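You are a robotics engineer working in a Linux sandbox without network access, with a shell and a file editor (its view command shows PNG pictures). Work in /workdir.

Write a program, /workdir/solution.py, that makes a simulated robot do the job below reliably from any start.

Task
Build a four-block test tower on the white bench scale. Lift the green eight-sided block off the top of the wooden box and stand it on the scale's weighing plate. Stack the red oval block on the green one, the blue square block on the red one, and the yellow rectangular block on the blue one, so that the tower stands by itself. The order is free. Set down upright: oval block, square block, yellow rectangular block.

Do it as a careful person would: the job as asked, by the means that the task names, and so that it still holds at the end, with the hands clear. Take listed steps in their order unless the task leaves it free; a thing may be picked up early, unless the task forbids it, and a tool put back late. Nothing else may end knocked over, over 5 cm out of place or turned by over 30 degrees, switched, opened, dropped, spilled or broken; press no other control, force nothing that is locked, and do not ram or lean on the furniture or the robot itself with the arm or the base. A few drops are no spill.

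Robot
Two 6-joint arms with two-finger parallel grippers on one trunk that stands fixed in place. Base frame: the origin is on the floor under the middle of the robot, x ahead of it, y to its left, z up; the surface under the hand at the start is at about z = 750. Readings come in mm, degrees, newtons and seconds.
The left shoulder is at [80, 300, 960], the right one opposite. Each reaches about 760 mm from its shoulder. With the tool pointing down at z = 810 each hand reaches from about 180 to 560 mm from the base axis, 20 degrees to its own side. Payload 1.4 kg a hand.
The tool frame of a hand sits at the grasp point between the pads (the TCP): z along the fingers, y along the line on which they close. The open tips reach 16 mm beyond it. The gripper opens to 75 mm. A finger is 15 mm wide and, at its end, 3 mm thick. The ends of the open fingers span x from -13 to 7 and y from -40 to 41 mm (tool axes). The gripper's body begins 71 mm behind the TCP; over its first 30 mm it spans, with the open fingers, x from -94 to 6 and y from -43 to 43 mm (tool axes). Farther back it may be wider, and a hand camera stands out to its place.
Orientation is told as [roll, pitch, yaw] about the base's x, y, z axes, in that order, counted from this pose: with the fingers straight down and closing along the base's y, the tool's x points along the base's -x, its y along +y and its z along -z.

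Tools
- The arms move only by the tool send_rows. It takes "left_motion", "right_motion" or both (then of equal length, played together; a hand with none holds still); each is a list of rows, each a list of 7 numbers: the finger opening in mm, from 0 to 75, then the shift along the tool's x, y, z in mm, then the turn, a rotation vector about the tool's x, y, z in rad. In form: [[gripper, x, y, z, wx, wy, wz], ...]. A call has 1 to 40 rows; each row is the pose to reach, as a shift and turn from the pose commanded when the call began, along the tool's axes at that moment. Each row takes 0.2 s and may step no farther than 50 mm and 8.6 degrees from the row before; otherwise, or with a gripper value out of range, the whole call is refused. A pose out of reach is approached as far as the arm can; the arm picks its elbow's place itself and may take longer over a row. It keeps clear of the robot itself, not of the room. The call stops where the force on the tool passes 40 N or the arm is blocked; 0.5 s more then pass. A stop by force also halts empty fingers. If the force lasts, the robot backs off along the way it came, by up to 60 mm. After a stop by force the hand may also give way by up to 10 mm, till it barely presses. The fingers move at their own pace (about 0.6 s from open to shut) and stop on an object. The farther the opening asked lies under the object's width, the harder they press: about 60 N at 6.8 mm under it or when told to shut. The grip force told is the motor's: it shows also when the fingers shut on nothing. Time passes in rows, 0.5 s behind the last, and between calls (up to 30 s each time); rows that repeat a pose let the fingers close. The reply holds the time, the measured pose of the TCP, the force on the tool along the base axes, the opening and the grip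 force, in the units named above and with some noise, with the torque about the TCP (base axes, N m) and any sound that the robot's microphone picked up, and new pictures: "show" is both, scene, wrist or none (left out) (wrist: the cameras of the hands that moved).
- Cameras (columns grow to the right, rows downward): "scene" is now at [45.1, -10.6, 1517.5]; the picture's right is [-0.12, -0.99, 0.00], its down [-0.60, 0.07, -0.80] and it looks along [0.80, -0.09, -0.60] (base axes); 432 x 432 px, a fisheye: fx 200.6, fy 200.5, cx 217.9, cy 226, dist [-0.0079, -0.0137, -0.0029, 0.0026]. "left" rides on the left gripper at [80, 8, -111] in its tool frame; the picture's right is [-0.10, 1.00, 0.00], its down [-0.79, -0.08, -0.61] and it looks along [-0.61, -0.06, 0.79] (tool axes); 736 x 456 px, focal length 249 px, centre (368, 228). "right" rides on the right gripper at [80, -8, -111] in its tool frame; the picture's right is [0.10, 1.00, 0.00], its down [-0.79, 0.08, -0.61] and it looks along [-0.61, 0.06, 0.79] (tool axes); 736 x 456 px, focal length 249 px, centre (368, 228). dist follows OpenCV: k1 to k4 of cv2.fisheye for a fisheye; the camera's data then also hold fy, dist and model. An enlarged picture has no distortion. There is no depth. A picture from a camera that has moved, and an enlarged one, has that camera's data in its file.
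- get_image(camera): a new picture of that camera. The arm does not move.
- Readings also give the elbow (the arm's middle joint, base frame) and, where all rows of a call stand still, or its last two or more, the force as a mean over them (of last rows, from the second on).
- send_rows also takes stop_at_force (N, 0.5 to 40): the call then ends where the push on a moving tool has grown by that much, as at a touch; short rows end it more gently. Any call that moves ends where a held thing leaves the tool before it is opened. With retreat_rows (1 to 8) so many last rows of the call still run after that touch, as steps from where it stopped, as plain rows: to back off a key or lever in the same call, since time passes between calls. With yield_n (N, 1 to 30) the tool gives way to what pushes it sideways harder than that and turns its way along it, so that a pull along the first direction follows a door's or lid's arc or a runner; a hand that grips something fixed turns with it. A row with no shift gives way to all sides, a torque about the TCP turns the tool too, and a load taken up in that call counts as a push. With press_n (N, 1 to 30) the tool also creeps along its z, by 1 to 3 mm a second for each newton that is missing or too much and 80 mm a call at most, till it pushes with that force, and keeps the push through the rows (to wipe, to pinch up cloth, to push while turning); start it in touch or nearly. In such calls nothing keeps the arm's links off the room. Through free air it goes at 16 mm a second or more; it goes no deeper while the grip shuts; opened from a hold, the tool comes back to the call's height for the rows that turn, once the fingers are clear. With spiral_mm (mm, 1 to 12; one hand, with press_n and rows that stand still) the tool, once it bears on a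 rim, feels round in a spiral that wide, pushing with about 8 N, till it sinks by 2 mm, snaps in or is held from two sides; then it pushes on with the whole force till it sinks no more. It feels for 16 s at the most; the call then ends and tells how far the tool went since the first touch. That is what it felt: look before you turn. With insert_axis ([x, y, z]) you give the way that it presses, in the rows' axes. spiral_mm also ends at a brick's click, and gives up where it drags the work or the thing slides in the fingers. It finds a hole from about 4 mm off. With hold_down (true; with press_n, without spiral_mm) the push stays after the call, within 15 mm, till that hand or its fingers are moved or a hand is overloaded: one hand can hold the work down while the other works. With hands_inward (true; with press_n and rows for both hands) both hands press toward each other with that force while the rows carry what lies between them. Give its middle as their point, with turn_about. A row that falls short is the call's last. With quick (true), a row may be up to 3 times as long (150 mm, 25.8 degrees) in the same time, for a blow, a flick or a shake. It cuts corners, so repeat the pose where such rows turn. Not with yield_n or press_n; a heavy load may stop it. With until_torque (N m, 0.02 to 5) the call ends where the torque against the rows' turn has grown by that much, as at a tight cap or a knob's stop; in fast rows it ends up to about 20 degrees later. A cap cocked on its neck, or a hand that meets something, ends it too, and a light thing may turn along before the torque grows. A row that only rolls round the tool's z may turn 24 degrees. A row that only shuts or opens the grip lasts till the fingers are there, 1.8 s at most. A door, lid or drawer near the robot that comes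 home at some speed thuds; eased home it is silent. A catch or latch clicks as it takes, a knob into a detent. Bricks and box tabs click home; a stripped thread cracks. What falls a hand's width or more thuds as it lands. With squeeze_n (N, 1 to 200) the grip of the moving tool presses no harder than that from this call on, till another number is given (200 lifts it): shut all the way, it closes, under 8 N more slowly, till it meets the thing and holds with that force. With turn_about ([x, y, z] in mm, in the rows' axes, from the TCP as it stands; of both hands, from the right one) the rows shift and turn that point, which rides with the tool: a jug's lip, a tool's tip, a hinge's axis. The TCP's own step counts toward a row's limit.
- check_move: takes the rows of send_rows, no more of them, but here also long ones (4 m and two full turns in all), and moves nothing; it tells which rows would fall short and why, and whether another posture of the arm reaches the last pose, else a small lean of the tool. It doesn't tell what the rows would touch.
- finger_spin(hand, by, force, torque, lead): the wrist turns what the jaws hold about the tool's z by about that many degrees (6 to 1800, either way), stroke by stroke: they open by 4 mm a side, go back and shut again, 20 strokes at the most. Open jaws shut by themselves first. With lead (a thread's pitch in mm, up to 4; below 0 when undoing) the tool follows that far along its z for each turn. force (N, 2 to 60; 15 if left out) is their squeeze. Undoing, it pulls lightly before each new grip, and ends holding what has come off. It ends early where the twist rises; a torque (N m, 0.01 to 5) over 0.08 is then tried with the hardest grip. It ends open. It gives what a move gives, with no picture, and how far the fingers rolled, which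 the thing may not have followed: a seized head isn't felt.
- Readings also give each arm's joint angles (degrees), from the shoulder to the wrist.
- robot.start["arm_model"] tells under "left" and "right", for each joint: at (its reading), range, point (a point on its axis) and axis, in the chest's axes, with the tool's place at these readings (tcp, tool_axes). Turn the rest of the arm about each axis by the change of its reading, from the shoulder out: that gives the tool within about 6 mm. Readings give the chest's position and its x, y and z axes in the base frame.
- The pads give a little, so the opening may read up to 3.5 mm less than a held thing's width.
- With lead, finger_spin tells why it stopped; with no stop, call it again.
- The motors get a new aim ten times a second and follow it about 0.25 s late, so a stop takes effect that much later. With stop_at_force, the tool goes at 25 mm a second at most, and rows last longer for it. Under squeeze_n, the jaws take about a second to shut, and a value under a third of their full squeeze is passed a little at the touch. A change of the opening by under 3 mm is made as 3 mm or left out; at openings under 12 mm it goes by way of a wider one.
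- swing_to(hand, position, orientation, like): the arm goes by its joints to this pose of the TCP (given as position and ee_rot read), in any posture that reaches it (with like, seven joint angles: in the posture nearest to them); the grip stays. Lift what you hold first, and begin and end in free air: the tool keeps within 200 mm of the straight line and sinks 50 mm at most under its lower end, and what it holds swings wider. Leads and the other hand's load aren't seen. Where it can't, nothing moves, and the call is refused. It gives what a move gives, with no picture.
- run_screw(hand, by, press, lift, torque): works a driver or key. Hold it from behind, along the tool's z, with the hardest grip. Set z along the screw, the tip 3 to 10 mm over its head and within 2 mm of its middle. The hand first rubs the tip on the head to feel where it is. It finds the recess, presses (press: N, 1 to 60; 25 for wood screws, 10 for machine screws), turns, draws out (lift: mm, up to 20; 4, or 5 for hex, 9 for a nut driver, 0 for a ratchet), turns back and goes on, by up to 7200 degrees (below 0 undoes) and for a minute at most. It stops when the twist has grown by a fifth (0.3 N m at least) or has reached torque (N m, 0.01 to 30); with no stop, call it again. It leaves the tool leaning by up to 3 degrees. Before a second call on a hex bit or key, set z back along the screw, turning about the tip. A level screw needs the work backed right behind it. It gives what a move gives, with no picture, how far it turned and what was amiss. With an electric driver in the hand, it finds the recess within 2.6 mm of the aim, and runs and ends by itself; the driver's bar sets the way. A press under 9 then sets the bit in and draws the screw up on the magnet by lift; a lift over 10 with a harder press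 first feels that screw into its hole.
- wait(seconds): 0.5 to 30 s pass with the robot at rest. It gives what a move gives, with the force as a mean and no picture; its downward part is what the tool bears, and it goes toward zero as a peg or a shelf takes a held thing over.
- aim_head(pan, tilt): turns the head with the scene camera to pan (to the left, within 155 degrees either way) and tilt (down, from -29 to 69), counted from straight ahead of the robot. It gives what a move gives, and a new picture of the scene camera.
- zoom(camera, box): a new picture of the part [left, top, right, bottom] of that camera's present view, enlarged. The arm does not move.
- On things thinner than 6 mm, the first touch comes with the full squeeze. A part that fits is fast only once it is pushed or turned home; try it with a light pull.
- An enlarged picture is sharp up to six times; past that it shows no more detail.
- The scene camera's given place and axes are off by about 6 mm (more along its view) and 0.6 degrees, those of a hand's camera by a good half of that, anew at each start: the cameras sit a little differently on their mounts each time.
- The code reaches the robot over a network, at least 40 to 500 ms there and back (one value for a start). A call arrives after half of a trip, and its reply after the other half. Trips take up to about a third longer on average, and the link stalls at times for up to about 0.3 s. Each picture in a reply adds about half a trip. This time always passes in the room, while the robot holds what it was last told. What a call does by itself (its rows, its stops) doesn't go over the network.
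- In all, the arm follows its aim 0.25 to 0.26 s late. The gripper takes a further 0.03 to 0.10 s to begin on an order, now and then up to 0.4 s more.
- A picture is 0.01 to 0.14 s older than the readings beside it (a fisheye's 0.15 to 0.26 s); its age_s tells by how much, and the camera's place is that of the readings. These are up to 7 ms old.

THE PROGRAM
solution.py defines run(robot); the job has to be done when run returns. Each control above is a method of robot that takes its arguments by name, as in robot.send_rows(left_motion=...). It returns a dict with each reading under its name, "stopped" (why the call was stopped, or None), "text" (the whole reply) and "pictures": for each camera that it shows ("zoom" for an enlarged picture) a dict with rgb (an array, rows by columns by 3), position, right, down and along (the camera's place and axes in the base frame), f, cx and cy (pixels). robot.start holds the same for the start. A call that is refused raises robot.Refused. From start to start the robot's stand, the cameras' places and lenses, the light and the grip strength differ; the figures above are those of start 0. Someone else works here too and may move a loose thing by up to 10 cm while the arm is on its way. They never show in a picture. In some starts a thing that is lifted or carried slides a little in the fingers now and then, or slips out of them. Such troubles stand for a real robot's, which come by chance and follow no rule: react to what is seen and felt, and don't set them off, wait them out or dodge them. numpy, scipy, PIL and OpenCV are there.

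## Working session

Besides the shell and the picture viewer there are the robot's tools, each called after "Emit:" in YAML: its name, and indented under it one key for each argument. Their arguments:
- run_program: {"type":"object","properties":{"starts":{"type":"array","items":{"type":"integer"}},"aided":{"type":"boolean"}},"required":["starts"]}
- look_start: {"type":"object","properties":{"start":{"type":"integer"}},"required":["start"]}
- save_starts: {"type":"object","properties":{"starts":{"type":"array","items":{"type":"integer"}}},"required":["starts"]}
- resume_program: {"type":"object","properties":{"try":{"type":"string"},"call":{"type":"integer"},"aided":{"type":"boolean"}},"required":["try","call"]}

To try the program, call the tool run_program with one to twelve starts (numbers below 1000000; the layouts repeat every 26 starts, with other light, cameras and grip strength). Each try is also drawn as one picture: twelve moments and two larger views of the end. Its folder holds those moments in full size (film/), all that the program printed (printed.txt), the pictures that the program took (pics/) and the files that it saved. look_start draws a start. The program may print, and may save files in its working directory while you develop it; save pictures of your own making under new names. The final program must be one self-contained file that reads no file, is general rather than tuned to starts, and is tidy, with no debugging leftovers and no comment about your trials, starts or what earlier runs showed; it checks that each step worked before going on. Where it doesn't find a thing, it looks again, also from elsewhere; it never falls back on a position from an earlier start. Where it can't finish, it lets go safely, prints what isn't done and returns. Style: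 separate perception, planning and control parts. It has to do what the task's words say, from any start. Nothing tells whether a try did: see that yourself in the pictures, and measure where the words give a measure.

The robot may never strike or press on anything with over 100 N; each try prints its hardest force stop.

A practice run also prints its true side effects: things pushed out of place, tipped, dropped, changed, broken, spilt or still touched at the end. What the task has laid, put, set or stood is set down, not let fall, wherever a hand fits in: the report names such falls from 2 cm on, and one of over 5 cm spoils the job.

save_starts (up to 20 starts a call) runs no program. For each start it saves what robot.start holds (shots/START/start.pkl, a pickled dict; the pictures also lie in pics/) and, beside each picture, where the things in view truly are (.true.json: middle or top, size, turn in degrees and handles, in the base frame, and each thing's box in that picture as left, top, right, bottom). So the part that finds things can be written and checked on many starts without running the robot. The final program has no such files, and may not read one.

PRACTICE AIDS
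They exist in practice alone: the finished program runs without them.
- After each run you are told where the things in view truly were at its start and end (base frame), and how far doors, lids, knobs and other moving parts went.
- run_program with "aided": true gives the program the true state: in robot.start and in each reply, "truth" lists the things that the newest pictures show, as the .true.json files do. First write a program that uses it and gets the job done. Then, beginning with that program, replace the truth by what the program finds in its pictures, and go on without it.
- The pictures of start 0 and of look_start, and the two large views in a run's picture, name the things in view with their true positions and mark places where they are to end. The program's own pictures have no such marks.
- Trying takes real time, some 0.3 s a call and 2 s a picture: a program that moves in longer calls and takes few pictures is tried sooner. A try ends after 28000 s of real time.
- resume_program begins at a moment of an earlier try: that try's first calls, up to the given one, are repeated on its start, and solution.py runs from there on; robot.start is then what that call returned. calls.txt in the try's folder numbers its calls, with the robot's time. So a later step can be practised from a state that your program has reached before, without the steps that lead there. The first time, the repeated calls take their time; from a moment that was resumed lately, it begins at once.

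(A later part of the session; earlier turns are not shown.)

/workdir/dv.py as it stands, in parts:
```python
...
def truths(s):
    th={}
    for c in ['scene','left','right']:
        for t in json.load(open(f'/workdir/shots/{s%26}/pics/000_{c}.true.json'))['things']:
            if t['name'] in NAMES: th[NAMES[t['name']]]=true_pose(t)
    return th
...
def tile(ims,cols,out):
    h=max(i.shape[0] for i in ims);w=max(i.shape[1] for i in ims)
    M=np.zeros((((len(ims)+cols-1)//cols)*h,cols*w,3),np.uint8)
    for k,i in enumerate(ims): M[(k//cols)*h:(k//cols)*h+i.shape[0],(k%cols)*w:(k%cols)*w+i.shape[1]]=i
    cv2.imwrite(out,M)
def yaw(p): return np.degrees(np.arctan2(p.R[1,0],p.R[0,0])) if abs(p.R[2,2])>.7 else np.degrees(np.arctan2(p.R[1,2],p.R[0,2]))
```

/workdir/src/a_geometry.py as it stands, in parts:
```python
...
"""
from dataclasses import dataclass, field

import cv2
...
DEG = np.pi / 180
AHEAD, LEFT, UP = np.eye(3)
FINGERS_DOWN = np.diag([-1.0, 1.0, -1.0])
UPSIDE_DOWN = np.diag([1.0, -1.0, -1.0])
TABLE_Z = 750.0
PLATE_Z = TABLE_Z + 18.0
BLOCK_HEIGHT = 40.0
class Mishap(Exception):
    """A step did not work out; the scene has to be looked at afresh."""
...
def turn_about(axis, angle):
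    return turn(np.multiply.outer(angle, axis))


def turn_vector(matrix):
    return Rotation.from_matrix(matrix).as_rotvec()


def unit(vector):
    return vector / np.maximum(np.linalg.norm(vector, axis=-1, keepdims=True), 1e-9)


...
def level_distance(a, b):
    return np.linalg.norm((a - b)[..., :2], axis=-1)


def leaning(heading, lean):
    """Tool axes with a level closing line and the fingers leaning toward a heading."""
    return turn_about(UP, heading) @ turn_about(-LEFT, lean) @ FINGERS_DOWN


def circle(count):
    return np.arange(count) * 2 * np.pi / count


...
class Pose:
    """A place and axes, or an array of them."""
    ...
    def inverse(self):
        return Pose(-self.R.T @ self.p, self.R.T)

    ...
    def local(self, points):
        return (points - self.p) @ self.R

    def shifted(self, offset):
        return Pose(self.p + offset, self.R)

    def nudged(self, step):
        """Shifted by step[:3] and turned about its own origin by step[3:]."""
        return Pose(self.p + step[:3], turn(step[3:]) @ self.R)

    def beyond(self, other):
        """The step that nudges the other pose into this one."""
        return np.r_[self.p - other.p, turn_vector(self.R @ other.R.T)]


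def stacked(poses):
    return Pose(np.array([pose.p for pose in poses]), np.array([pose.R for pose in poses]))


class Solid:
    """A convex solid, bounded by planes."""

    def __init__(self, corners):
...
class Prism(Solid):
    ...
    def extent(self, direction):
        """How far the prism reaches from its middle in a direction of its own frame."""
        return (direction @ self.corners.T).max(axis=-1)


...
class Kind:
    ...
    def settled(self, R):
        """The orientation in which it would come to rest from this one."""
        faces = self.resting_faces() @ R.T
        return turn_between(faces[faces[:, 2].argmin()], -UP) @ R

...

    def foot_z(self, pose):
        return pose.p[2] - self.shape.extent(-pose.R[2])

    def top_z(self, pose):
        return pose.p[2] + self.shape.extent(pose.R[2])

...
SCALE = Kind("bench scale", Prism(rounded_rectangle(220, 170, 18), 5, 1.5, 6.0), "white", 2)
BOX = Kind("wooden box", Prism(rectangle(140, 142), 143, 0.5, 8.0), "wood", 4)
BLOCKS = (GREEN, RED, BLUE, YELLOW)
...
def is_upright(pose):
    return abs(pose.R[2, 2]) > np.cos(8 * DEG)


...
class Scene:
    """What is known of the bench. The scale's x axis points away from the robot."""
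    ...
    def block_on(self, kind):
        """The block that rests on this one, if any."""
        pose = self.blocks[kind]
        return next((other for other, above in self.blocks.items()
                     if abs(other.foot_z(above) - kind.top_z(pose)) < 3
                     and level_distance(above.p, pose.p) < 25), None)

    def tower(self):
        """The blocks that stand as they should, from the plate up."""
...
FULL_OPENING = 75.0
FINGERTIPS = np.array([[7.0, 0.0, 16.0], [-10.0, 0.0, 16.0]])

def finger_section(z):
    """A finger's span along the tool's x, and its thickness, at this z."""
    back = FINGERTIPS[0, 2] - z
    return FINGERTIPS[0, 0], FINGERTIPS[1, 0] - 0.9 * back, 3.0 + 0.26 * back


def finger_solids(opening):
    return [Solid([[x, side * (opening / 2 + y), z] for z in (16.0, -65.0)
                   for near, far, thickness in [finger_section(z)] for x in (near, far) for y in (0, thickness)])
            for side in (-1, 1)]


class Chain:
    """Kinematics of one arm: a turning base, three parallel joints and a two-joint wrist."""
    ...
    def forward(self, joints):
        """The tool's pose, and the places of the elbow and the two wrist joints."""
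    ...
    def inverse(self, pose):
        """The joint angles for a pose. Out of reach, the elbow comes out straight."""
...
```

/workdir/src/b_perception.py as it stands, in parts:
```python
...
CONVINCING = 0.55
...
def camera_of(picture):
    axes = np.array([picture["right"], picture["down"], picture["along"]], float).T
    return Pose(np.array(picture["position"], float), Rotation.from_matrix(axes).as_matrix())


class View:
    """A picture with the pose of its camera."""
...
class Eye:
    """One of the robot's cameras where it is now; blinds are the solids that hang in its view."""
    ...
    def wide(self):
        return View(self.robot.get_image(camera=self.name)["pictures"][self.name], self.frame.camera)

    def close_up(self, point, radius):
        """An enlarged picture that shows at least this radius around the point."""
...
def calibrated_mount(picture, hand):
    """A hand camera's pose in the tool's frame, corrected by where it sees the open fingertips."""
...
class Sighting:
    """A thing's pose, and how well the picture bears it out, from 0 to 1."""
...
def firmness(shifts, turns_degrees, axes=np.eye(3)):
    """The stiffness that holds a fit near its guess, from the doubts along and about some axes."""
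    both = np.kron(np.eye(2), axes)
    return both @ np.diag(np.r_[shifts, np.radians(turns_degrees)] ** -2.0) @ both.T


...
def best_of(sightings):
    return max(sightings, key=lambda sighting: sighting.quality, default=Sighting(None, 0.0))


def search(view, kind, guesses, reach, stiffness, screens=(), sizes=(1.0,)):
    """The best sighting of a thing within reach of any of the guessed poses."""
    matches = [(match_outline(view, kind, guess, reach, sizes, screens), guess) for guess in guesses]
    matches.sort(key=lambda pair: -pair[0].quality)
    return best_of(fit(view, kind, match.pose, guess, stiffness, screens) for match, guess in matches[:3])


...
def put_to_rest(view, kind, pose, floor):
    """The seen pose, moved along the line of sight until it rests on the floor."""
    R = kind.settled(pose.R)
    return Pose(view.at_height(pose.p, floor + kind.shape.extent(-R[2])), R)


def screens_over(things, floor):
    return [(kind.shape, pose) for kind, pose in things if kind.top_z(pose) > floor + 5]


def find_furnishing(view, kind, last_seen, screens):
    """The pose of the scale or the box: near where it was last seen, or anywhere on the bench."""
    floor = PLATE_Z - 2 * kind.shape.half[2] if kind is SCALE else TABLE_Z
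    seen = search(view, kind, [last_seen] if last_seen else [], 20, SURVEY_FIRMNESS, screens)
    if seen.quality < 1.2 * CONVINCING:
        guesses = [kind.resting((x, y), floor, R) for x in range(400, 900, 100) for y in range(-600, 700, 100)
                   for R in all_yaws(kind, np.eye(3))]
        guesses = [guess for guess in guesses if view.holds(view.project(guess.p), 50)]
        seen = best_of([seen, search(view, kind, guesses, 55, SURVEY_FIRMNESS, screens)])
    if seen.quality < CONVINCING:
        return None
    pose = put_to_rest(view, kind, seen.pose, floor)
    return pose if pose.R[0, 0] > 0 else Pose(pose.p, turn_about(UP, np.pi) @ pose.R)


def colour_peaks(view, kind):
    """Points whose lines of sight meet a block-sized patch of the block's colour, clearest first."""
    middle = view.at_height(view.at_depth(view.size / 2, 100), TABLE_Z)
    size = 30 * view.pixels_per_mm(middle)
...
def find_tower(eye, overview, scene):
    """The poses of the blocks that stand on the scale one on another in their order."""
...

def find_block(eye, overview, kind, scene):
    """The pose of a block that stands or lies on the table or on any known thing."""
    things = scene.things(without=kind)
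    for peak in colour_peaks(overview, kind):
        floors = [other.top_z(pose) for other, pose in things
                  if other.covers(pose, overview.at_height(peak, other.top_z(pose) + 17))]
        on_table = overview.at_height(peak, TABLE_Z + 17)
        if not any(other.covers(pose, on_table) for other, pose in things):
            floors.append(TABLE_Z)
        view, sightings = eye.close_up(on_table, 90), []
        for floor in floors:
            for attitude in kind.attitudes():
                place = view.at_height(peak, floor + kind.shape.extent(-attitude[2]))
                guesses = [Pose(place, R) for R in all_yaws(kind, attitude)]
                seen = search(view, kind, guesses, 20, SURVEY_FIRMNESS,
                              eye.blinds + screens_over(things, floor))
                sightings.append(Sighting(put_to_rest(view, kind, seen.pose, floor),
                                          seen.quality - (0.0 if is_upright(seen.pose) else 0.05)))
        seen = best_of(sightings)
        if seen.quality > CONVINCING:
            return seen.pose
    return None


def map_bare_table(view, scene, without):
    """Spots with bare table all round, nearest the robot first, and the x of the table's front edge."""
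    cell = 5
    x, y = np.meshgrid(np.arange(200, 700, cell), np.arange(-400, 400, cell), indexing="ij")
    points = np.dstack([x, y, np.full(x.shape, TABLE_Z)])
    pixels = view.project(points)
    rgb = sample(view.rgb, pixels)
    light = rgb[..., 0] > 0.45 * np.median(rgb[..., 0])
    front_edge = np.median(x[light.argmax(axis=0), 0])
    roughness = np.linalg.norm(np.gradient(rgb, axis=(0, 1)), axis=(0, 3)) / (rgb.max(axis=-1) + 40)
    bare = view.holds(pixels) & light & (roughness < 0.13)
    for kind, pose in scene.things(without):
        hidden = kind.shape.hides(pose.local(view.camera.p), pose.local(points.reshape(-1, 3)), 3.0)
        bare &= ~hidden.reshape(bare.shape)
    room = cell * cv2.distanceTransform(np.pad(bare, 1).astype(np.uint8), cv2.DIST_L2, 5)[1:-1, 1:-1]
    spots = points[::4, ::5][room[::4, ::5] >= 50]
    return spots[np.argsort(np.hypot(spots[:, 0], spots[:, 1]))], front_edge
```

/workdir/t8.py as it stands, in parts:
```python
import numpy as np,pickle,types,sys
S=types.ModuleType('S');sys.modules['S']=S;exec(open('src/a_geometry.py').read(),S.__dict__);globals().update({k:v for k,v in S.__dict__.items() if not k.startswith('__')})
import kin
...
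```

View /workdir/pics/m2.png

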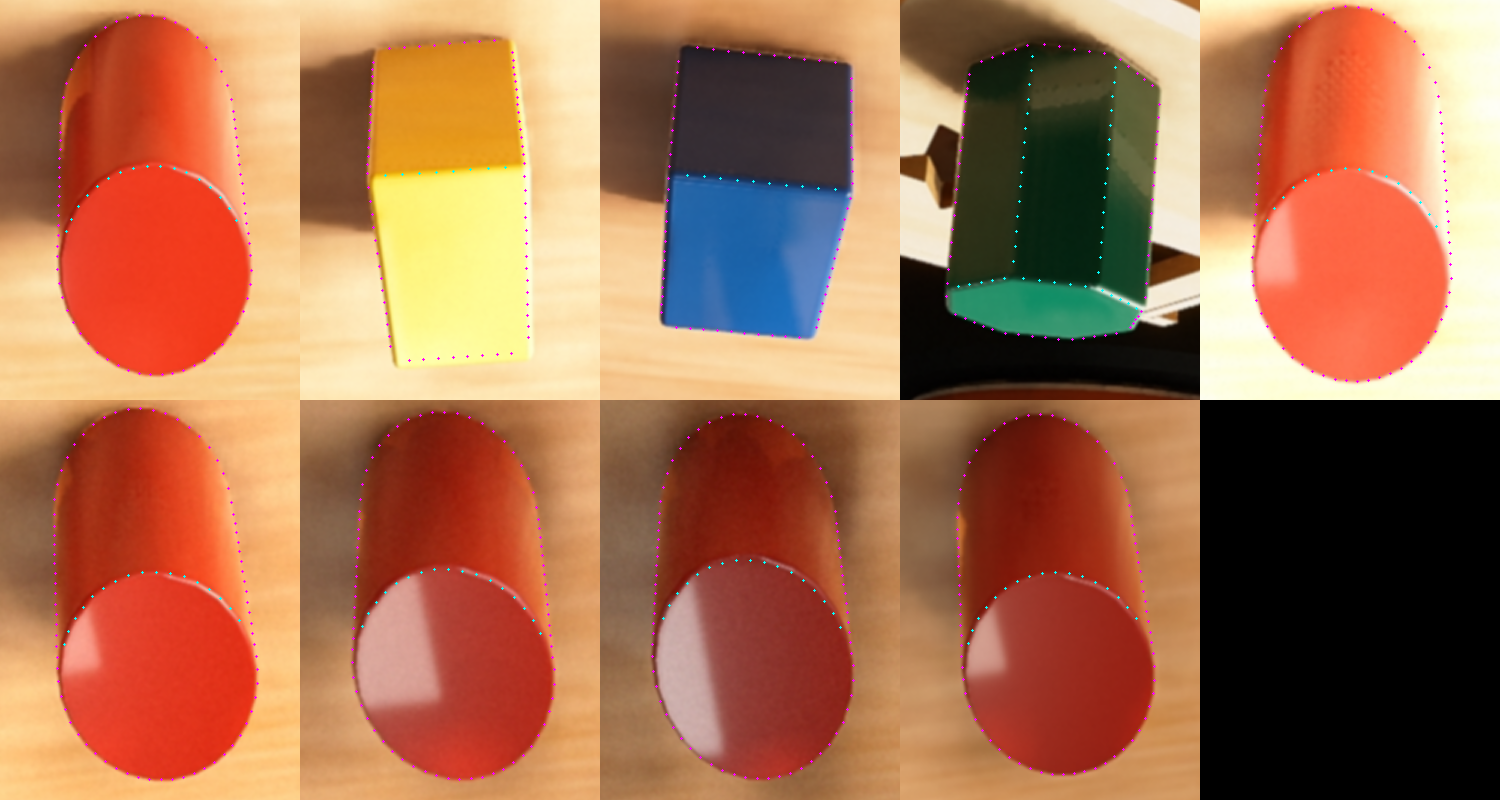

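```bash
cd /workdir && python - <<'E'
s=open('src/b_perception.py').read()
s=s.replace('''def find_block(eye, overview, kind, scene):
    """The pose of a block that stands or lies on the table or on any known thing."""
''','''def find_block(eye, overview, kind, scene, last_seen):
    """The pose of a block that stands or lies on the table or on any known thing.

    Where two ways to rest look alike, it is taken to rest as it was last seen, else upright.
    """
''')
s=s.replace('''                sightings.append(Sighting(put_to_rest(view, kind, seen.pose, floor),
                                          seen.quality - (0.0 if is_upright(seen.pose) else 0.05)))
        seen = best_of(sightings)
        if seen.quality > CONVINCING:
''','''                pose = put_to_rest(view, kind, seen.pose, floor)
                unmoved = last_seen is not None and np.linalg.norm(pose.p - last_seen.p) < 25
                usual = is_upright(pose) == (is_upright(last_seen) if unmoved else True)
                sightings.append(Sighting(pose, seen.quality + 0.1 * usual))
        seen = best_of(sightings)
        if seen.quality > CONVINCING + 0.05:
''')
s+='''

def survey(eye, overview, scene, last, held):
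    """Adds to the scene what is still missing from it and can be seen by this eye."""
    screens = eye.blinds + screens_over(last.blocks.items(), PLATE_Z)
    scene.box = scene.box or find_furnishing(overview, BOX, last.box, screens) or last.box
    scene.scale = scene.scale or find_furnishing(overview, SCALE, last.scale, screens) or last.scale
    if scene.box is None or scene.scale is None:
        return
    if len(scene.tower()) < 2:
        scene.blocks.update(find_tower(eye, overview, scene))
    for kind in BLOCKS:
        if kind is not held and kind not in scene.blocks:
            pose = find_block(eye, overview, kind, scene, last.blocks.get(kind))
            if pose is not None:
                scene.blocks[kind] = pose
    if scene.bare_spots is None:
        scene.bare_spots, scene.front_edge = map_bare_table(overview, scene)


# ----------------------------------------------------------------------
# Close looks from a hand
# ----------------------------------------------------------------------

def sight_resting(view, kind, expected, screens, first):
    """Where a hand's camera sees a resting thing. The first look allows for more error."""
    if first:
        turns = [0.0] if kind is SCALE else np.array([0, -15, 15, -30, 30]) * DEG
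        guesses = [Pose(expected.p, turn_about(UP, angle) @ expected.R) for angle in turns]
        seen = search(view, kind, guesses, 35, firmness([30, 30, 25], [3, 3, 15]), screens,
                      sizes=np.linspace(0.85, 1.15, 7))
    else:
        seen = search(view, kind, [expected], 9, firmness([3, 3, 3], [1, 1, 3]), screens,
                      sizes=(0.97, 1.0, 1.03))
    if seen.quality < CONVINCING:
        raise Mishap(f"the {kind.name} is not where it was expected")
    return seen


def sight_held(view, kind, hand, expected, screens):
    """The pose of a held block in the tool's frame, or None; it may have slid or swivelled."""
    for swivels, reach, doubt in (([0], 6, 3), ([0, -15, 15, -30, 30, -45, 45], 20, 12)):
        guesses = [hand @ Pose(expected.p, turn_about(LEFT, angle * DEG) @ expected.R) for angle in swivels]
        seen = search(view, kind, guesses, reach, firmness([doubt, 2, doubt], [1, doubt, 1.5], hand.R),
                      screens, sizes=1 + np.linspace(-1, 1, 5) * reach / 150)
        if seen.quality > 1.2 * CONVINCING:
            break
    return hand.inverse() @ seen.pose if seen.quality > CONVINCING else None
'''
s=s.replace("def map_bare_table(view, scene, without):","def map_bare_table(view, scene):").replace("in scene.things(without):","in scene.things():")
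open('src/b_perception.py','w').write(s)
s=open('src/a_geometry.py').read()
s=s.replace("from dataclasses import dataclass, field\n","import itertools\nfrom dataclasses import dataclass, field\n")
s=s.replace('''        return np.r_[self.p - other.p, turn_vector(self.R @ other.R.T)]
''','''        return np.r_[self.p - other.p, turn_vector(self.R @ other.R.T)]

    def miss(self, other):
        """The distance to another pose, with a degree counted as a millimetre."""
        return np.linalg.norm(self.beyond(other) / [1, 1, 1, DEG, DEG, DEG])

    def backed(self, distance):
        """Drawn back along its own z."""
        return self.shifted(-distance * self.R[..., 2])
''')
s=s.replace('''    def foot_z(self, pose):''','''    def width(self, direction):
        return 2 * self.shape.extent(direction)

    def foot_z(self, pose):''')
s=s.replace('''def finger_section(z):''','''def opening_for(width):
    return np.minimum(FULL_OPENING, width + 30)


def finger_section(z):''')
open('src/a_geometry.py','w').write(s)
E
cat > src/c_planning.py <<'E'


# ======================================================================
# Planning
# ======================================================================

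STANDOFF = 65.0
HOVER = 35.0
TIP_ROOM = 7.0
LEAST_SLACK = np.radians([6, 6, 22, 6, 6, 6])
RELAY_COST = 2.5


@dataclass
class Move:
    """A block's journey: the grip is the hand's pose in the block's frame."""
    arm: "Arm"
    kind: Kind
    grip: Pose
    target: Pose
    on_tower: bool
    cost: float


def _hand_spheres():
    """Rows of x, y, z, the finger it rides on (-1, 0, 1), its radius and the room it needs."""
    rows = [[x, side * y, z, side, 0, 3 + 0.11 * (16 - z)]
            for side in (-1, 1) for z in (16, 2, -16, -40, -65)
            for near, far, y in [finger_section(z)] for x in np.linspace(near, far, 2 if z > 0 else 3)]
    rows += [[x, y, -88, 0, 25, 10] for x in (-74, -44, -14) for y in (-25, 25)]
    rows += [[-44, 0, -130, 0, 42, 10], [86, 0, -119, 0, 23, 10], [40, 0, -115, 0, 12, 10]]
    return np.array(rows, float)


HAND_SPHERES = _hand_spheres()
ARM_RADII = np.r_[HAND_SPHERES[:, 4], np.full(4, 45.0)]
ARM_NEEDS = np.r_[HAND_SPHERES[:, 5], np.full(4, 15.0)]


def distances(points, things):
    """How far points are from the table and from each of the things, these taken as boxes."""
    layers = [points[..., 2] - TABLE_Z]
    for kind, pose in things:
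        beyond = np.abs(pose.local(points)) - kind.shape.half
        layers.append(np.linalg.norm(np.maximum(beyond, 0), axis=-1) + np.minimum(beyond.max(axis=-1), 0))
    return np.array(layers)


def arm_gaps(arm, joints, opening, things):
    """The gap from each thing to each sphere of the hand and forearm, for rows of joint angles."""
    readings, links = arm.chain.forward(joints)
    spread = np.multiply.outer(np.reshape(opening, (-1, 1)) * HAND_SPHERES[:, 3] / 2, LEFT)
    hand = readings.nudged(arm.error).place(HAND_SPHERES[:, :3] + spread)
    forearm = np.array([[0, 0, 1], [0, 1, 0], [0.3, 0.7, 0], [0.6, 0.4, 0]]) @ links
    return distances(np.concatenate([hand, forearm], axis=1), things) - ARM_RADII


def hand_cost(arm, things, hands, opening):
    """How awkward each pose of the open hand is; infinite where the arm or the room forbids it."""
    joints = arm.joints_for(hands)
    slack = np.minimum(arm.chain.slack(joints), arm.chain.slack(arm.joints_for(hands.backed(STANDOFF))))
    lean = np.arctan2(-hands.R[..., 2, 0], -hands.R[..., 2, 2]) / DEG
    possible = (slack > LEAST_SLACK).all(axis=-1) & (lean > -45) & (lean < 82)
    cost = np.full(possible.shape, np.inf)
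    if possible.any():
        gaps = arm_gaps(arm, joints[possible], np.broadcast_to(opening, possible.shape)[possible], things)
        room = (gaps / ARM_NEEDS).min(axis=-1)
        strain = np.maximum(0, 1 - (slack[possible] - LEAST_SLACK) / (25 * DEG)) ** 2
        cost[possible] = (np.where(room < 1, np.inf, 0.5 * np.maximum(0, 3 - room) ** 2)[1:].sum(axis=0)
                          + np.where(room[0] < 1, np.inf, 0) + 3 * strain.sum(axis=-1)
                          + ((lean[possible] - 25) / 45) ** 2)
    return cost


def grips_on(kind, R):
    """The grips that close on opposite sides of a block that rests in this orientation."""
    bearings = circle(max(4, len(kind.flats)))
    axes = (turn_about(UP, bearings)[:, None] @ turn_about(LEFT, circle(72)) @ FINGERS_DOWN).reshape(-1, 3, 3)
    rise = R[2] @ axes
    usable = (np.abs(rise[:, 1]) < 0.5) & (rise[:, 2] < -0.2)
    axes, rise = axes[usable], rise[usable]
    tip_height = kind.shape.extent(-R[2]) + (rise @ FINGERTIPS.T).min(axis=1)
    back = np.maximum(7.0, (TIP_ROOM - tip_height) / -rise[:, 2])
    return Pose(-back[:, None] * axes[..., 2], axes)[back < 18]


def grip_cost(arm, things, kind, poses, grips):
    """The cost of each grip (columns) on the block in each of the poses (rows)."""
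    width = kind.width(grips.R[..., 1])
    return hand_cost(arm, things, poses[:, None] @ grips, opening_for(width)) + 0.5 * (width / 40) ** 8


def resting_poses(kind, points, attitude):
    """The block in this attitude on each of the points, at every yaw."""
    R = turn_about(UP, circle(24)) @ attitude
    centres = np.reshape(points, (-1, 3)) + UP * kind.shape.extent(-attitude[2])
    return Pose(np.repeat(centres, len(R), axis=0), np.tile(R, (len(centres), 1, 1)))


def tower_poses(kind, scene):
    seat = scene.seat(BLOCKS.index(kind))
    ends = [resting_poses(kind, seat, attitude) for attitude in (np.eye(3), UPSIDE_DOWN)]
    return Pose(np.concatenate([end.p for end in ends]), np.concatenate([end.R for end in ends]))


def cheapest_move(arms, scene, kind, targets, onward, on_tower):
    """The best way to take the block to one of the targets; onward is each target's further cost."""
    things, moves = scene.things(without=kind), []
    for arm in arms:
        if arm.load is kind:
            grips, pick = stacked([arm.held.inverse()]), np.zeros(1)
        elif any(other.load for other in arms):
            continue
        else:
            grips = grips_on(kind, scene.blocks[kind].R)
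            pick = grip_cost(arm, things, kind, stacked([scene.blocks[kind]]), grips)[0]
        usable = np.isfinite(pick)
        if usable.any():
            total = pick[usable] + grip_cost(arm, things, kind, targets, grips[usable]) + onward[:, None]
            target, grip = np.unravel_index(total.argmin(), total.shape)
            moves.append(Move(arm, kind, grips[usable][grip], targets[target], on_tower, total.min()))
    return moves


def onward_cost(arms, scene, kind, poses):
    """The cost of taking the block to the tower from each of the poses, which share one attitude."""
    things, grips, best = scene.things(without=kind), grips_on(kind, poses.R[0]), np.full(len(poses.p), np.inf)
    for arm in arms:
        place = grip_cost(arm, things, kind, tower_poses(kind, scene), grips).min(axis=0)
        usable = np.isfinite(place)
        if usable.any():
            best = np.minimum(best, (grip_cost(arm, things, kind, poses, grips[usable]) + place[usable]).min(axis=1))
    return best


def blocks_in_the_way(scene):
    """The blocks that lie where the tower's next one is to go, or on that one."""
    level = len(scene.tower())
    wanted, seat = BLOCKS[level], scene.seat(level)
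    return [kind for kind, pose in scene.blocks.items() if kind is not wanted
            and (kind.top_z(pose) > seat[2] + 5 and level_distance(pose.p, seat) < 60
                 or wanted in scene.blocks and scene.block_on(wanted) is kind)]


def plan_move(arms, scene, set_aside=False):
    """The next move: straight to the tower if that is easy, else to a handier spot on the table."""
    hindering = sorted(blocks_in_the_way(scene), key=lambda kind: -scene.blocks[kind].p[2])
    wanted = BLOCKS[len(scene.tower())]
    kind = ([arm.load for arm in arms if arm.load] + hindering + [wanted])[0]
    bound_for_tower = kind is wanted and not hindering
    moves = []
    if bound_for_tower and not set_aside:
        targets = tower_poses(kind, scene)
        moves += cheapest_move(arms, scene, kind, targets, np.zeros(len(targets.p)), True)
    if all(move.cost > RELAY_COST + 1 for move in moves) and len(scene.bare_spots):
        attitudes = [np.eye(3), UPSIDE_DOWN]
        pose = scene.blocks.get(kind) or next(arm.pose @ arm.held for arm in arms if arm.load)
        if abs(pose.R[2, 2]) < 0.7:
            attitudes.append(kind.settled(pose.R))
        for attitude in attitudes:
            targets = resting_poses(kind, scene.bare_spots[:30], attitude)
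            onward = 20 + np.hypot(targets.p[:, 0], targets.p[:, 1]) / 50
            if bound_for_tower:
                onward = np.minimum(onward, onward_cost(arms, scene, kind, targets))
            moves += cheapest_move(arms, scene, kind, targets, RELAY_COST + onward, False)
    move = min(moves, key=lambda move: move.cost, default=None)
    if move is None or not np.isfinite(move.cost):
        raise Mishap(f"there is no free way to move the {kind.name}")
    return move


def plan_route(arm, scene, goal):
    """Joint angles to pass on the way to a pose, well clear of everything known."""
    def raised(pose, height, pull):
        inward = unit((arm.chain.base - pose.p) * [1, 1, 0])
        return arm.joints_for(pose.shifted(UP * (height - pose.p[2]) + pull * inward))

    def leg_cost(start, end):
        joints = np.linspace(start, end, 16)
        hands = arm.chain.forward(joints)[0].nudged(arm.error)
        gap = arm_gaps(arm, joints, max(arm.width, arm.opening), things).min(axis=(0, 2))
        if arm.load:
            corners = (hands @ arm.held).place(arm.load.shape.corners)
            gap = np.minimum(gap, distances(corners, things).min(axis=(0, 2)))
            gap = np.minimum(gap, np.maximum(hands.p[:, 0] - scene.front_edge, 15))
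        length = np.linalg.norm(np.diff(hands.p, axis=0), axis=1).sum() + 100 * np.abs(end - start).max()
        return 40 + length * (1 + np.mean(np.maximum(0, 42 - gap) ** 2) / 25)

    things, routes = scene.things(), []
    here, there = arm.joints_for(arm.pose), arm.joints_for(goal)
    for rise in (0, 35, 70, 110, 160):
        height = max(arm.pose.p[2], goal.p[2]) + rise
        choices = [[[]] + [[via] for pull in (0, 60, 120) for via in [raised(pose, height, pull)]
                           if (arm.chain.slack(via) > 4 * DEG).all()] for pose in (arm.pose, goal)]
        routes += [first + second + [there] for first, second in itertools.product(*choices)]
    return min(routes, key=lambda route: sum(map(leg_cost, [here] + route, route)))
E
cat > src/d_control.py <<'E'


# ======================================================================
# Control
# ======================================================================

JOINT_PLAY = np.radians([0.22, 0.85, 0.55, 0.4, 0.35, 0.28])
FAST, SLOW, CREEP = 36.0, 14.0, 4.0
SQUEEZE_N = 45


class Arm:
    """One arm with its hand and camera.

    reading: the tool's pose as the motors tell it; error: how the true pose lies from that.
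    load: the sort of block in the hand; held: its pose in the tool's frame.
    play: how far each joint trails its command, going up and going down.
    """

    def __init__(self, robot, side):
        self.robot, self.side, self.chain = robot, side, Chain(robot.start, side)
        self.load = self.held = self.command = None
        self.error, self.calibrated = np.zeros(6), False
        self.play = np.array([JOINT_PLAY, JOINT_PLAY])
        self.opening = FULL_OPENING
        self._take_readings(robot.start)
        self.mount = calibrated_mount(robot.start["pictures"][side], self.reading)

    @property
    def pose(self):
        return self.reading.nudged(self.error)

    def believe(self, pose):
        self.error, self.calibrated = pose.beyond(self.reading), True

    def joints_for(self, pose):
        return self.chain.inverse(pose.nudged(-self.error))

    def eye(self):
        blinds = [(solid, self.pose) for solid in finger_solids(self.width)]
        return Eye(self.robot, self.side, self.robot.start["pictures"][self.side],
                   self.pose @ self.mount, blinds)

    def travel(self, route):
        for joints in route:
            self._move(joints, FAST)

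    def go(self, pose, pace=SLOW, tolerance=2.0):
        """Moves to a pose, and again where friction has left the hand short of it."""
        for _ in range(3):
            self._move(self.joints_for(pose), pace)
            if self.pose.miss(pose) < tolerance:
                break

    def press_to(self, pose):
        """Creeps toward a pose that something may keep the hand from."""
        play = self.play.copy()
        self._move(self.joints_for(pose), CREEP)
        self.play = play

    def relax(self):
        """Takes the push off whatever the hand touches."""
        self._send(stacked([self.reading]))

    def grasp(self, kind, held):
        self.opening = 0.0
        self._send(stacked([self.command]), squeeze_n=SQUEEZE_N)
        if not -5 < self.width - kind.width(held.R[1]) < 3:
            raise Mishap(f"the fingers did not close on the {kind.name}")
        self.load, self.held = kind, held

    def open(self, opening):
        self.load, self.held, self.opening = None, None, float(opening)
        self._find_command()
        self._send(stacked([self.command]))

    def rest(self):
        self._take_readings(self.robot.wait(seconds=1.0))

    def _move(self, goal, pace):
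        """One eased move by the joints; the command leads each joint by its play."""
        self._find_command()
        goal = np.clip(goal, self.chain.limits[:, 0] + 3 * DEG, self.chain.limits[:, 1] - 3 * DEG)
        start = self.chain.inverse(self.reading)
        track = self.chain.forward(np.linspace(start, goal, 9))[0]
        size = 8 * max(max(np.linalg.norm(step[:3]), 300 * np.linalg.norm(step[3:]))
                       for step in (track[k + 1].beyond(track[k]) for k in range(8)))
        count = int(np.ceil(1.5 * size / pace + 1e-6))
        if count > 38:
            self._move((start + goal) / 2, pace)
            return self._move(goal, pace)
        way = np.tanh((goal - start) / (0.15 * DEG))
        lead = way * np.where(way > 0, *self.play)
        time = np.linspace(0, 1, count + 1)[:, None]
        commands = start + lead + (goal - start) * time ** 2 * (3 - 2 * time)
        commands = np.vstack([(self.chain.inverse(self.command) + commands[0]) / 2, commands])
        self._send(self.chain.forward(commands)[0])
        self._learn_play(start, commands[-1])

    def _learn_play(self, start, command):
        now = self.chain.inverse(self.reading)
        for play, way in zip(self.play, (1, -1)):
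            trail = np.clip(way * (command - now), 0.3 * JOINT_PLAY, 1.8 * JOINT_PLAY)
            telling = (way * (now - start) > 0.2 * DEG) | (trail > play)
            play += 0.6 * telling * (trail - play)

    def _send(self, poses, **options):
        steps = self.command.inverse() @ poses
        rows = np.c_[np.full(len(steps.p), self.opening), steps.p, turn_vector(steps.R)]
        try:
            reply = self.robot.send_rows(**{f"{self.side}_motion": rows.tolist()}, **options)
        except self.robot.Refused as refusal:
            raise Mishap(f"the {self.side} arm refused a move: {refusal}") from refusal
        self.command = None if reply["stopped"] else poses[-1]
        self._take_readings(reply)
        if reply["stopped"]:
            raise Mishap(f"the {self.side} arm was stopped: {reply['stopped']}")

    def _find_command(self):
        """Rows count from the commanded pose; where that is unknown, it is set to the reading."""
        if self.command is None:
            self.command = self.reading
            try:
                self._take_readings(self.robot.swing_to(
                    hand=self.side, position=self.reading.p.tolist(), orientation=self.ee_rot, like=self.angles))
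            except self.robot.Refused:
                print(f"the {self.side} arm goes on from its readings")

    def _take_readings(self, reply):
        self.ee_rot, self.angles = (list(map(float, reply[f"{self.side}_{name}"]))
                                    for name in ("ee_rot", "joint angles"))
        R = Rotation.from_euler("xyz", self.ee_rot, degrees=True).as_matrix() @ FINGERS_DOWN
        self.reading = Pose(np.array(reply[f"{self.side}_position"], float), R)
        self.width = float(reply[f"{self.side}_grip_width"])
        if self.load and self.width < 15:
            kind, self.load, self.held = self.load, None, None
            raise Mishap(f"the {kind.name} has slipped from the fingers")
E
cat > src/e_task.py <<'E'


# ======================================================================
# Task
# ======================================================================

MOST_ROUNDS = 30
MOST_MISHAPS_IN_A_ROW = 6
HEAD_TARGETS = np.array([[540.0, 0.0, TABLE_Z], [540.0, 350.0, TABLE_Z], [540.0, -350.0, TABLE_Z]])


def side_pose(arm, x, y, z, heading_degrees, lean_degrees):
    """A pose given for the left arm, mirrored for the right one."""
    side = np.sign(arm.chain.base[1])
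    return Pose(np.array([x, side * y, z], float), leaning(side * heading_degrees * DEG, lean_degrees * DEG))


class Builder:
    """Surveys the bench, moves one block, and surveys again until the tower stands."""

    def __init__(self, robot):
        self.robot, self.scene = robot, Scene()
        self.arms = [Arm(robot, side) for side in ("left", "right")]
        self.busy = None

    def build(self):
        mishaps = 0
        for _ in range(MOST_ROUNDS):
            try:
                self.clear_away()
                self.look_around()
                if len(self.scene.tower()) == len(BLOCKS):
                    return True
                move = plan_move(self.arms, self.scene, set_aside=self.held() is not None and mishaps > 1)
                if move.arm.load is None:
                    self.pick(move)
                self.place(move)
                mishaps = 0
            except Mishap as mishap:
                print(mishap)
                mishaps += 1
                if mishaps >= MOST_MISHAPS_IN_A_ROW:
                    break
        return False

    def give_up(self):
        """Sets down whatever is held and takes the hands away."""
        for _ in range(3):
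            try:
                self.clear_away()
                if self.held() is None:
                    return
                self.place(plan_move(self.arms, self.scene, set_aside=True))
            except Mishap as mishap:
                print(mishap)

    def held(self):
        return next((arm.load for arm in self.arms if arm.load), None)

    def travel(self, arm, goal):
        arm.travel(plan_route(arm, self.scene, goal))

    def clear_away(self):
        """Backs a busy hand off its work and takes both out of the head's view."""
        if self.busy is not None:
            arm = self.busy
            if arm.command is None:
                arm.rest()
            if arm.load is None and arm.opening < 15:
                arm.open(FULL_OPENING)
            self.busy = None
            arm.go(arm.pose.shifted(UP * HOVER) if arm.load else arm.pose.backed(STANDOFF), tolerance=10)
        for arm in self.arms:
            aside = side_pose(arm, 420, 360, 880, 10, 20) if arm.load else side_pose(arm, 320, 420, 930, 20, 15)
            if arm.pose.miss(aside) > 30:
                self.travel(arm, aside)

    def vantages(self):
        """Eyes with an overview each: the head in several directions, then the free hands."""
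        for target in HEAD_TARGETS:
            sight = target - self.robot.start["pictures"]["scene"]["position"]
            picture = self.robot.aim_head(
                pan=float(np.arctan2(sight[1], sight[0]) / DEG),
                tilt=float(np.arcsin(-unit(sight)[2]) / DEG))["pictures"]["scene"]
            eye = Eye(self.robot, "scene", picture, camera_of(picture))
            yield eye, eye.close_up(target, 400)
        for arm in self.arms:
            if arm.load is None:
                self.travel(arm, side_pose(arm, 470, 230, 1030, -15, 20))
                eye = arm.eye()
                yield eye, eye.wide()
                self.clear_away()

    def look_around(self):
        """Surveys the bench afresh, from more places if the next block is not to be seen."""
        scene = Scene()
        for eye, overview in self.vantages():
            survey(eye, overview, scene, self.scene, self.held())
            if scene.scale and scene.box and (self.held() or all(
                    kind in scene.blocks for kind in BLOCKS[:len(scene.tower()) + 1])):
                self.scene = scene
                return self.clear_away()
        missing = [kind.name for kind in (SCALE, BOX, *BLOCKS) if kind not in dict(scene.things())]
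        raise Mishap("not found: " + ", ".join(missing))

    def take_bearing(self, arm, kind, view, screens, first):
        """Corrects the hand's pose by a resting thing; a shift too large for that is the thing's."""
        expected = dict(self.scene.things())[kind]
        seen = sight_resting(view, kind, expected, screens, first).pose
        shift = (seen.p - expected.p) * [1, 1, 0]
        excess = np.linalg.norm(shift) - (12 if arm.calibrated else 25)
        pose = Pose(expected.p + unit(shift) * max(0, excess), kind.settled(seen.R))
        arm.believe(pose @ seen.inverse() @ arm.pose)
        if kind is SCALE:
            self.scene.scale = pose
        else:
            self.scene.blocks[kind] = pose

    def servo(self, arm, goal, look, tolerance):
        """Moves and looks in turn until the hand is at the goal, which each look may change."""
        for _ in range(4):
            if arm.pose.miss(goal()) < tolerance:
                return
            arm.go(goal())
            look()
        if arm.pose.miss(goal()) > 1.6 * tolerance:
            raise Mishap(f"the {arm.side} hand does not get to its place")

    def require_room(self, arm, kind, hand, opening):
        joints = arm.joints_for(hand)[None]
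        room = arm_gaps(arm, joints, opening, self.scene.things(without=kind)) / ARM_NEEDS
        if room.min() < 0.6 or (arm.chain.slack(joints) < LEAST_SLACK / 2).any():
            raise Mishap(f"the {arm.side} hand has no room at the {kind.name}")

    def pick(self, move):
        arm, kind, blocks = move.arm, move.kind, self.scene.blocks
        opening = opening_for(kind.width(move.grip.R[:, 1]))

        def hand(back=0.0, up=0.0):
            return (blocks[kind] @ move.grip).backed(back).shifted(UP * up)

        def look(first=False):
            eye = arm.eye()
            self.take_bearing(arm, kind, eye.close_up(blocks[kind].p, 70 if first else 45), eye.blinds, first)
            self.require_room(arm, kind, hand(), opening)

        arm.open(opening)
        self.travel(arm, hand(STANDOFF, 15))
        look(first=True)
        self.servo(arm, lambda: hand(STANDOFF, 15), look, 8)
        self.busy = arm
        self.servo(arm, lambda: hand(32), look, 4)
        self.servo(arm, hand, look, 3)
        arm.grasp(kind, arm.pose.inverse() @ blocks[kind])
        del blocks[kind]
        arm.go(arm.pose.shifted(UP * HOVER), tolerance=6)
        self.busy = None

    def place(self, move):
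        arm, kind, level = move.arm, move.kind, BLOCKS.index(move.kind)
        opening = opening_for(kind.width(arm.held.R[1]))
        support = (SCALE, *BLOCKS)[level]

        def hand(gap=0.0):
            place = self.scene.seat(level) + UP * BLOCK_HEIGHT / 2 if move.on_tower else move.target.p
            return Pose(place + UP * gap, move.target.R) @ arm.held.inverse()

        def look(first=False):
            eye, load = arm.eye(), arm.pose @ arm.held
            both = move.on_tower and support is not SCALE
            focus = (load.p + self.scene.blocks[support].p) / 2 if both else load.p
            view = eye.close_up(focus, 45 + np.linalg.norm(focus - load.p) + 15 * (first and both))
            held = sight_held(view, kind, arm.pose, arm.held, eye.blinds)
            if held is None and move.on_tower:
                raise Mishap(f"the {kind.name} is not to be seen between the fingers")
            arm.held = held or arm.held
            if move.on_tower:
                screens = eye.blinds + [(kind.shape, arm.pose @ arm.held)]
                self.take_bearing(arm, support, view if both else eye.wide(), screens, first)
            self.require_room(arm, kind, hand(), opening)

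        self.travel(arm, hand(HOVER))
        look(first=True)
        self.servo(arm, lambda: hand(HOVER), look, 8)
        self.busy = arm
        self.servo(arm, lambda: hand(14), look, 4)
        if move.on_tower:
            self.servo(arm, lambda: hand(4), look, 2.5)
            self.seat_on_tower(arm, hand, look)
        else:
            self.seat_on_table(arm, hand)
        placed = arm.pose @ arm.held
        arm.open(opening)
        self.scene.blocks[kind] = Pose(placed.p, kind.settled(placed.R))

    def seat_on_tower(self, arm, hand, look):
        """Lowers the block until the camera sees it stand on its support."""
        for depth in (1.0, 2.0, 3.5):
            arm.press_to(hand(-depth))
            look()
            offset = (arm.pose @ arm.held).p - (hand() @ arm.held).p
            if np.linalg.norm(offset[:2]) > 4.5:
                break
            if offset[2] < 1.5:
                return
        raise Mishap(f"the {arm.load.name} did not come to stand in its place")

    def seat_on_table(self, arm, hand):
        """Lowers the block until the table keeps the hand from following."""
        for depth in (0, 5, 10, 15, 20, 25):
            arm.press_to(hand(-depth))
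            if depth and arm.pose.p[2] - hand(-depth).p[2] > 4:
                break
        arm.relax()


def run(robot):
    builder = Builder(robot)
    if builder.build():
        print("The tower stands: green, red, blue and yellow on the scale.")
    else:
        builder.give_up()
        built = builder.scene.tower() if builder.scene.scale else []
        print("Not done: " + ", ".join(kind.name for kind in BLOCKS if kind not in built) + " not stacked.")
E
cat > t11.py <<'E'
from dv import *
class FR:
    def __init__(s,st): s.start=st
def desc(h):
    return '%s hd %4.0f lean %3.0f'%(h.p.round(),np.degrees(np.arctan2(-h.R[0,1],h.R[1,1])),np.degrees(np.arctan2(-h.R[2,0],-h.R[2,2])))
for s in [0,1,2,3]:
    st=pickle.load(open(f'shots/{s}/start.pkl','rb'));T=truths(s)
    l=pickle.load(open(f'runs/004_start{s}/log.pkl','rb'))
    p=[e[4]['pictures']['zoom'] for e in l if e[0]=='over'][0];ov=View(p,camera_of(p))
    b=Builder(FR(st));sc=b.scene=Scene(T[SCALE],T[BOX],{k:T[k] for k in BLOCKS})
    def route(a,g):
        r=plan_route(a,sc,g);q=[a.joints_for(a.pose)]+r
        gap=min(arm_gaps(a,np.linspace(x,y,20),60,sc.things()).min() for x,y in zip(q,q[1:]))
        a.reading=g;return '%d vias gap %.0f'%(len(r)-1,gap)
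    for i in range(10):
        if len(sc.tower())==4: break
        sc.bare_spots,sc.front_edge=map_bare_table(ov,sc)
        t=time.time();m=plan_move(b.arms,sc);a=m.arm;t=time.time()-t
        a.reading=side_pose(a,320,420,930,20,15)
        h0,h1=sc.blocks[m.kind]@m.grip,m.target@m.grip
        r0=route(a,h0.backed(65).shifted(UP*15));a.reading=h0.shifted(UP*35);a.load=m.kind;a.held=m.grip.inverse();del sc.blocks[m.kind]
        r1=route(a,h1.shifted(UP*35));a.load=None;sc.blocks[m.kind]=m.target;a.reading=h1.backed(65);r2=route(a,side_pose(a,320,420,930,20,15))
        print(s,'%6s %5s'%(m.kind.colour,a.side),'T' if m.on_tower else 'r','%.1f'%m.cost,desc(h0),'->',desc(h1),'w %.0f'%m.kind.width(m.grip.R[:,1]),'|',r0,r1,r2,'%.1fs'%t)
E
python t11.py
```

```text
0  green right T 0.9 [590.  43. 917.] hd   45 lean  50 -> [ 587. -155.  792.] hd   75 lean  50 w 33 | 0 vias gap 48 1 vias gap 44 0 vias gap 40 0.0s
0    red  left r 2.8 [546. 250. 776.] hd   -0 lean  30 -> [457.  73. 776.] hd   30 lean  30 w 31 | 0 vias gap 45 2 vias gap 37 1 vias gap 33 1.0s
0    red right T 0.2 [457.  73. 776.] hd   30 lean  30 -> [ 584. -150.  834.] hd   -0 lean  30 w 31 | 0 vias gap 45 1 vias gap 37 0 vias gap 33 0.0s
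0   blue right r 4.6 [425.  10. 774.] hd   -0 lean  25 -> [ 459. -330.  774.] hd   75 lean  25 w 28 | 0 vias gap 57 2 vias gap 42 0 vias gap 44 1.2s
0   blue right T 2.1 [ 459. -329.  775.] hd -105 lean -20 -> [ 580. -158.  872.] hd   45 lean  70 w 28 | 0 vias gap 59 1 vias gap 42 0 vias gap 46 0.0s
0 yellow right T 2.2 [450. 195. 774.] hd   90 lean  50 -> [ 583. -147.  912.] hd  -30 lean  50 w 38 | 1 vias gap 33 2 vias gap 27 1 vias gap 37 0.0s
1  green right T 0.6 [541.  44. 918.] hd   45 lean  40 -> [ 535. -147.  793.] hd  -45 lean  40 w 33 | 0 vias gap 47 1 vias gap 44 1 vias gap 40 0.0s
1    red  left T 2.1 [495. 250. 774.] hd   -0 lean  50 -> [ 534. -146.  832.] hd  -45 lean  50 w 31 | 0 vias gap 37 2 vias gap 36 1 vias gap 32 0.0s
1   blue right T 3.8 [370.  10. 773.] hd   -0 lean  50 -> [ 532. -144.  878.] hd  135 lean -40 w 28 | 0 vias gap 40 1 vias gap 41 1 vias gap 43 2.0s
1 yellow right T 1.5 [400. 196. 775.] hd   90 lean  40 -> [ 534. -148.  913.] hd  -30 lean  40 w 38 | 1 vias gap 34 2 vias gap 28 1 vias gap 36 0.0s
2  green right T 0.3 [540. -53. 919.] hd   -0 lean  35 -> [ 537. -254.  794.] hd   75 lean  35 w 33 | 0 vias gap 37 1 vias gap 41 0 vias gap 35 0.0s
2    red right T 2.2 [495. 150. 774.] hd   -0 lean  50 -> [ 533. -253.  832.] hd   30 lean  50 w 31 | 1 vias gap 40 2 vias gap 36 0 vias gap 32 0.0s
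2   blue  left r 4.7 [375. -90. 774.] hd   -0 lean  25 -> [378. 221. 774.] hd   60 lean  25 w 28 | 1 vias gap 57 2 vias gap 42 0 vias gap 44 1.2s
2   blue  left T 2.1 [381. 228. 775.] hd   60 lean -15 -> [ 530. -242.  871.] hd  -45 lean  75 w 28 | 0 vias gap 60 2 vias gap 21 1 vias gap 46 0.0s
2 yellow right T 0.0 [397. 100. 776.] hd   -0 lean  25 -> [ 535. -250.  914.] hd   -0 lean  25 w 24 | 1 vias gap 49 1 vias gap 39 1 vias gap 37 0.0s
3  green right T 0.4 [541.  -6. 919.] hd   45 lean  35 -> [ 537. -204.  794.] hd   75 lean  35 w 33 | 0 vias gap 48 1 vias gap 44 0 vias gap 40 0.0s
3    red  left r 2.8 [497. 200. 776.] hd   -0 lean  25 -> [381.  28. 776.] hd -105 lean  25 w 31 | 0 vias gap 47 2 vias gap 38 1 vias gap 34 1.0s
3    red right T 0.1 [379.  22. 776.] hd   75 lean  25 -> [ 535. -199.  834.] hd  -30 lean  25 w 31 | 0 vias gap 47 2 vias gap 44 1 vias gap 34 0.0s
3   blue right T 3.8 [370. -40. 773.] hd   -0 lean  50 -> [ 536. -208.  878.] hd -105 lean -40 w 28 | 0 vias gap 39 2 vias gap 42 0 vias gap 43 1.0s
3 yellow right T 0.2 [396. 150. 775.] hd   -0 lean  40 -> [ 534. -200.  913.] hd   -0 lean  40 w 24 | 1 vias gap 45 1 vias gap 44 1 vias gap 36 0.0s
```

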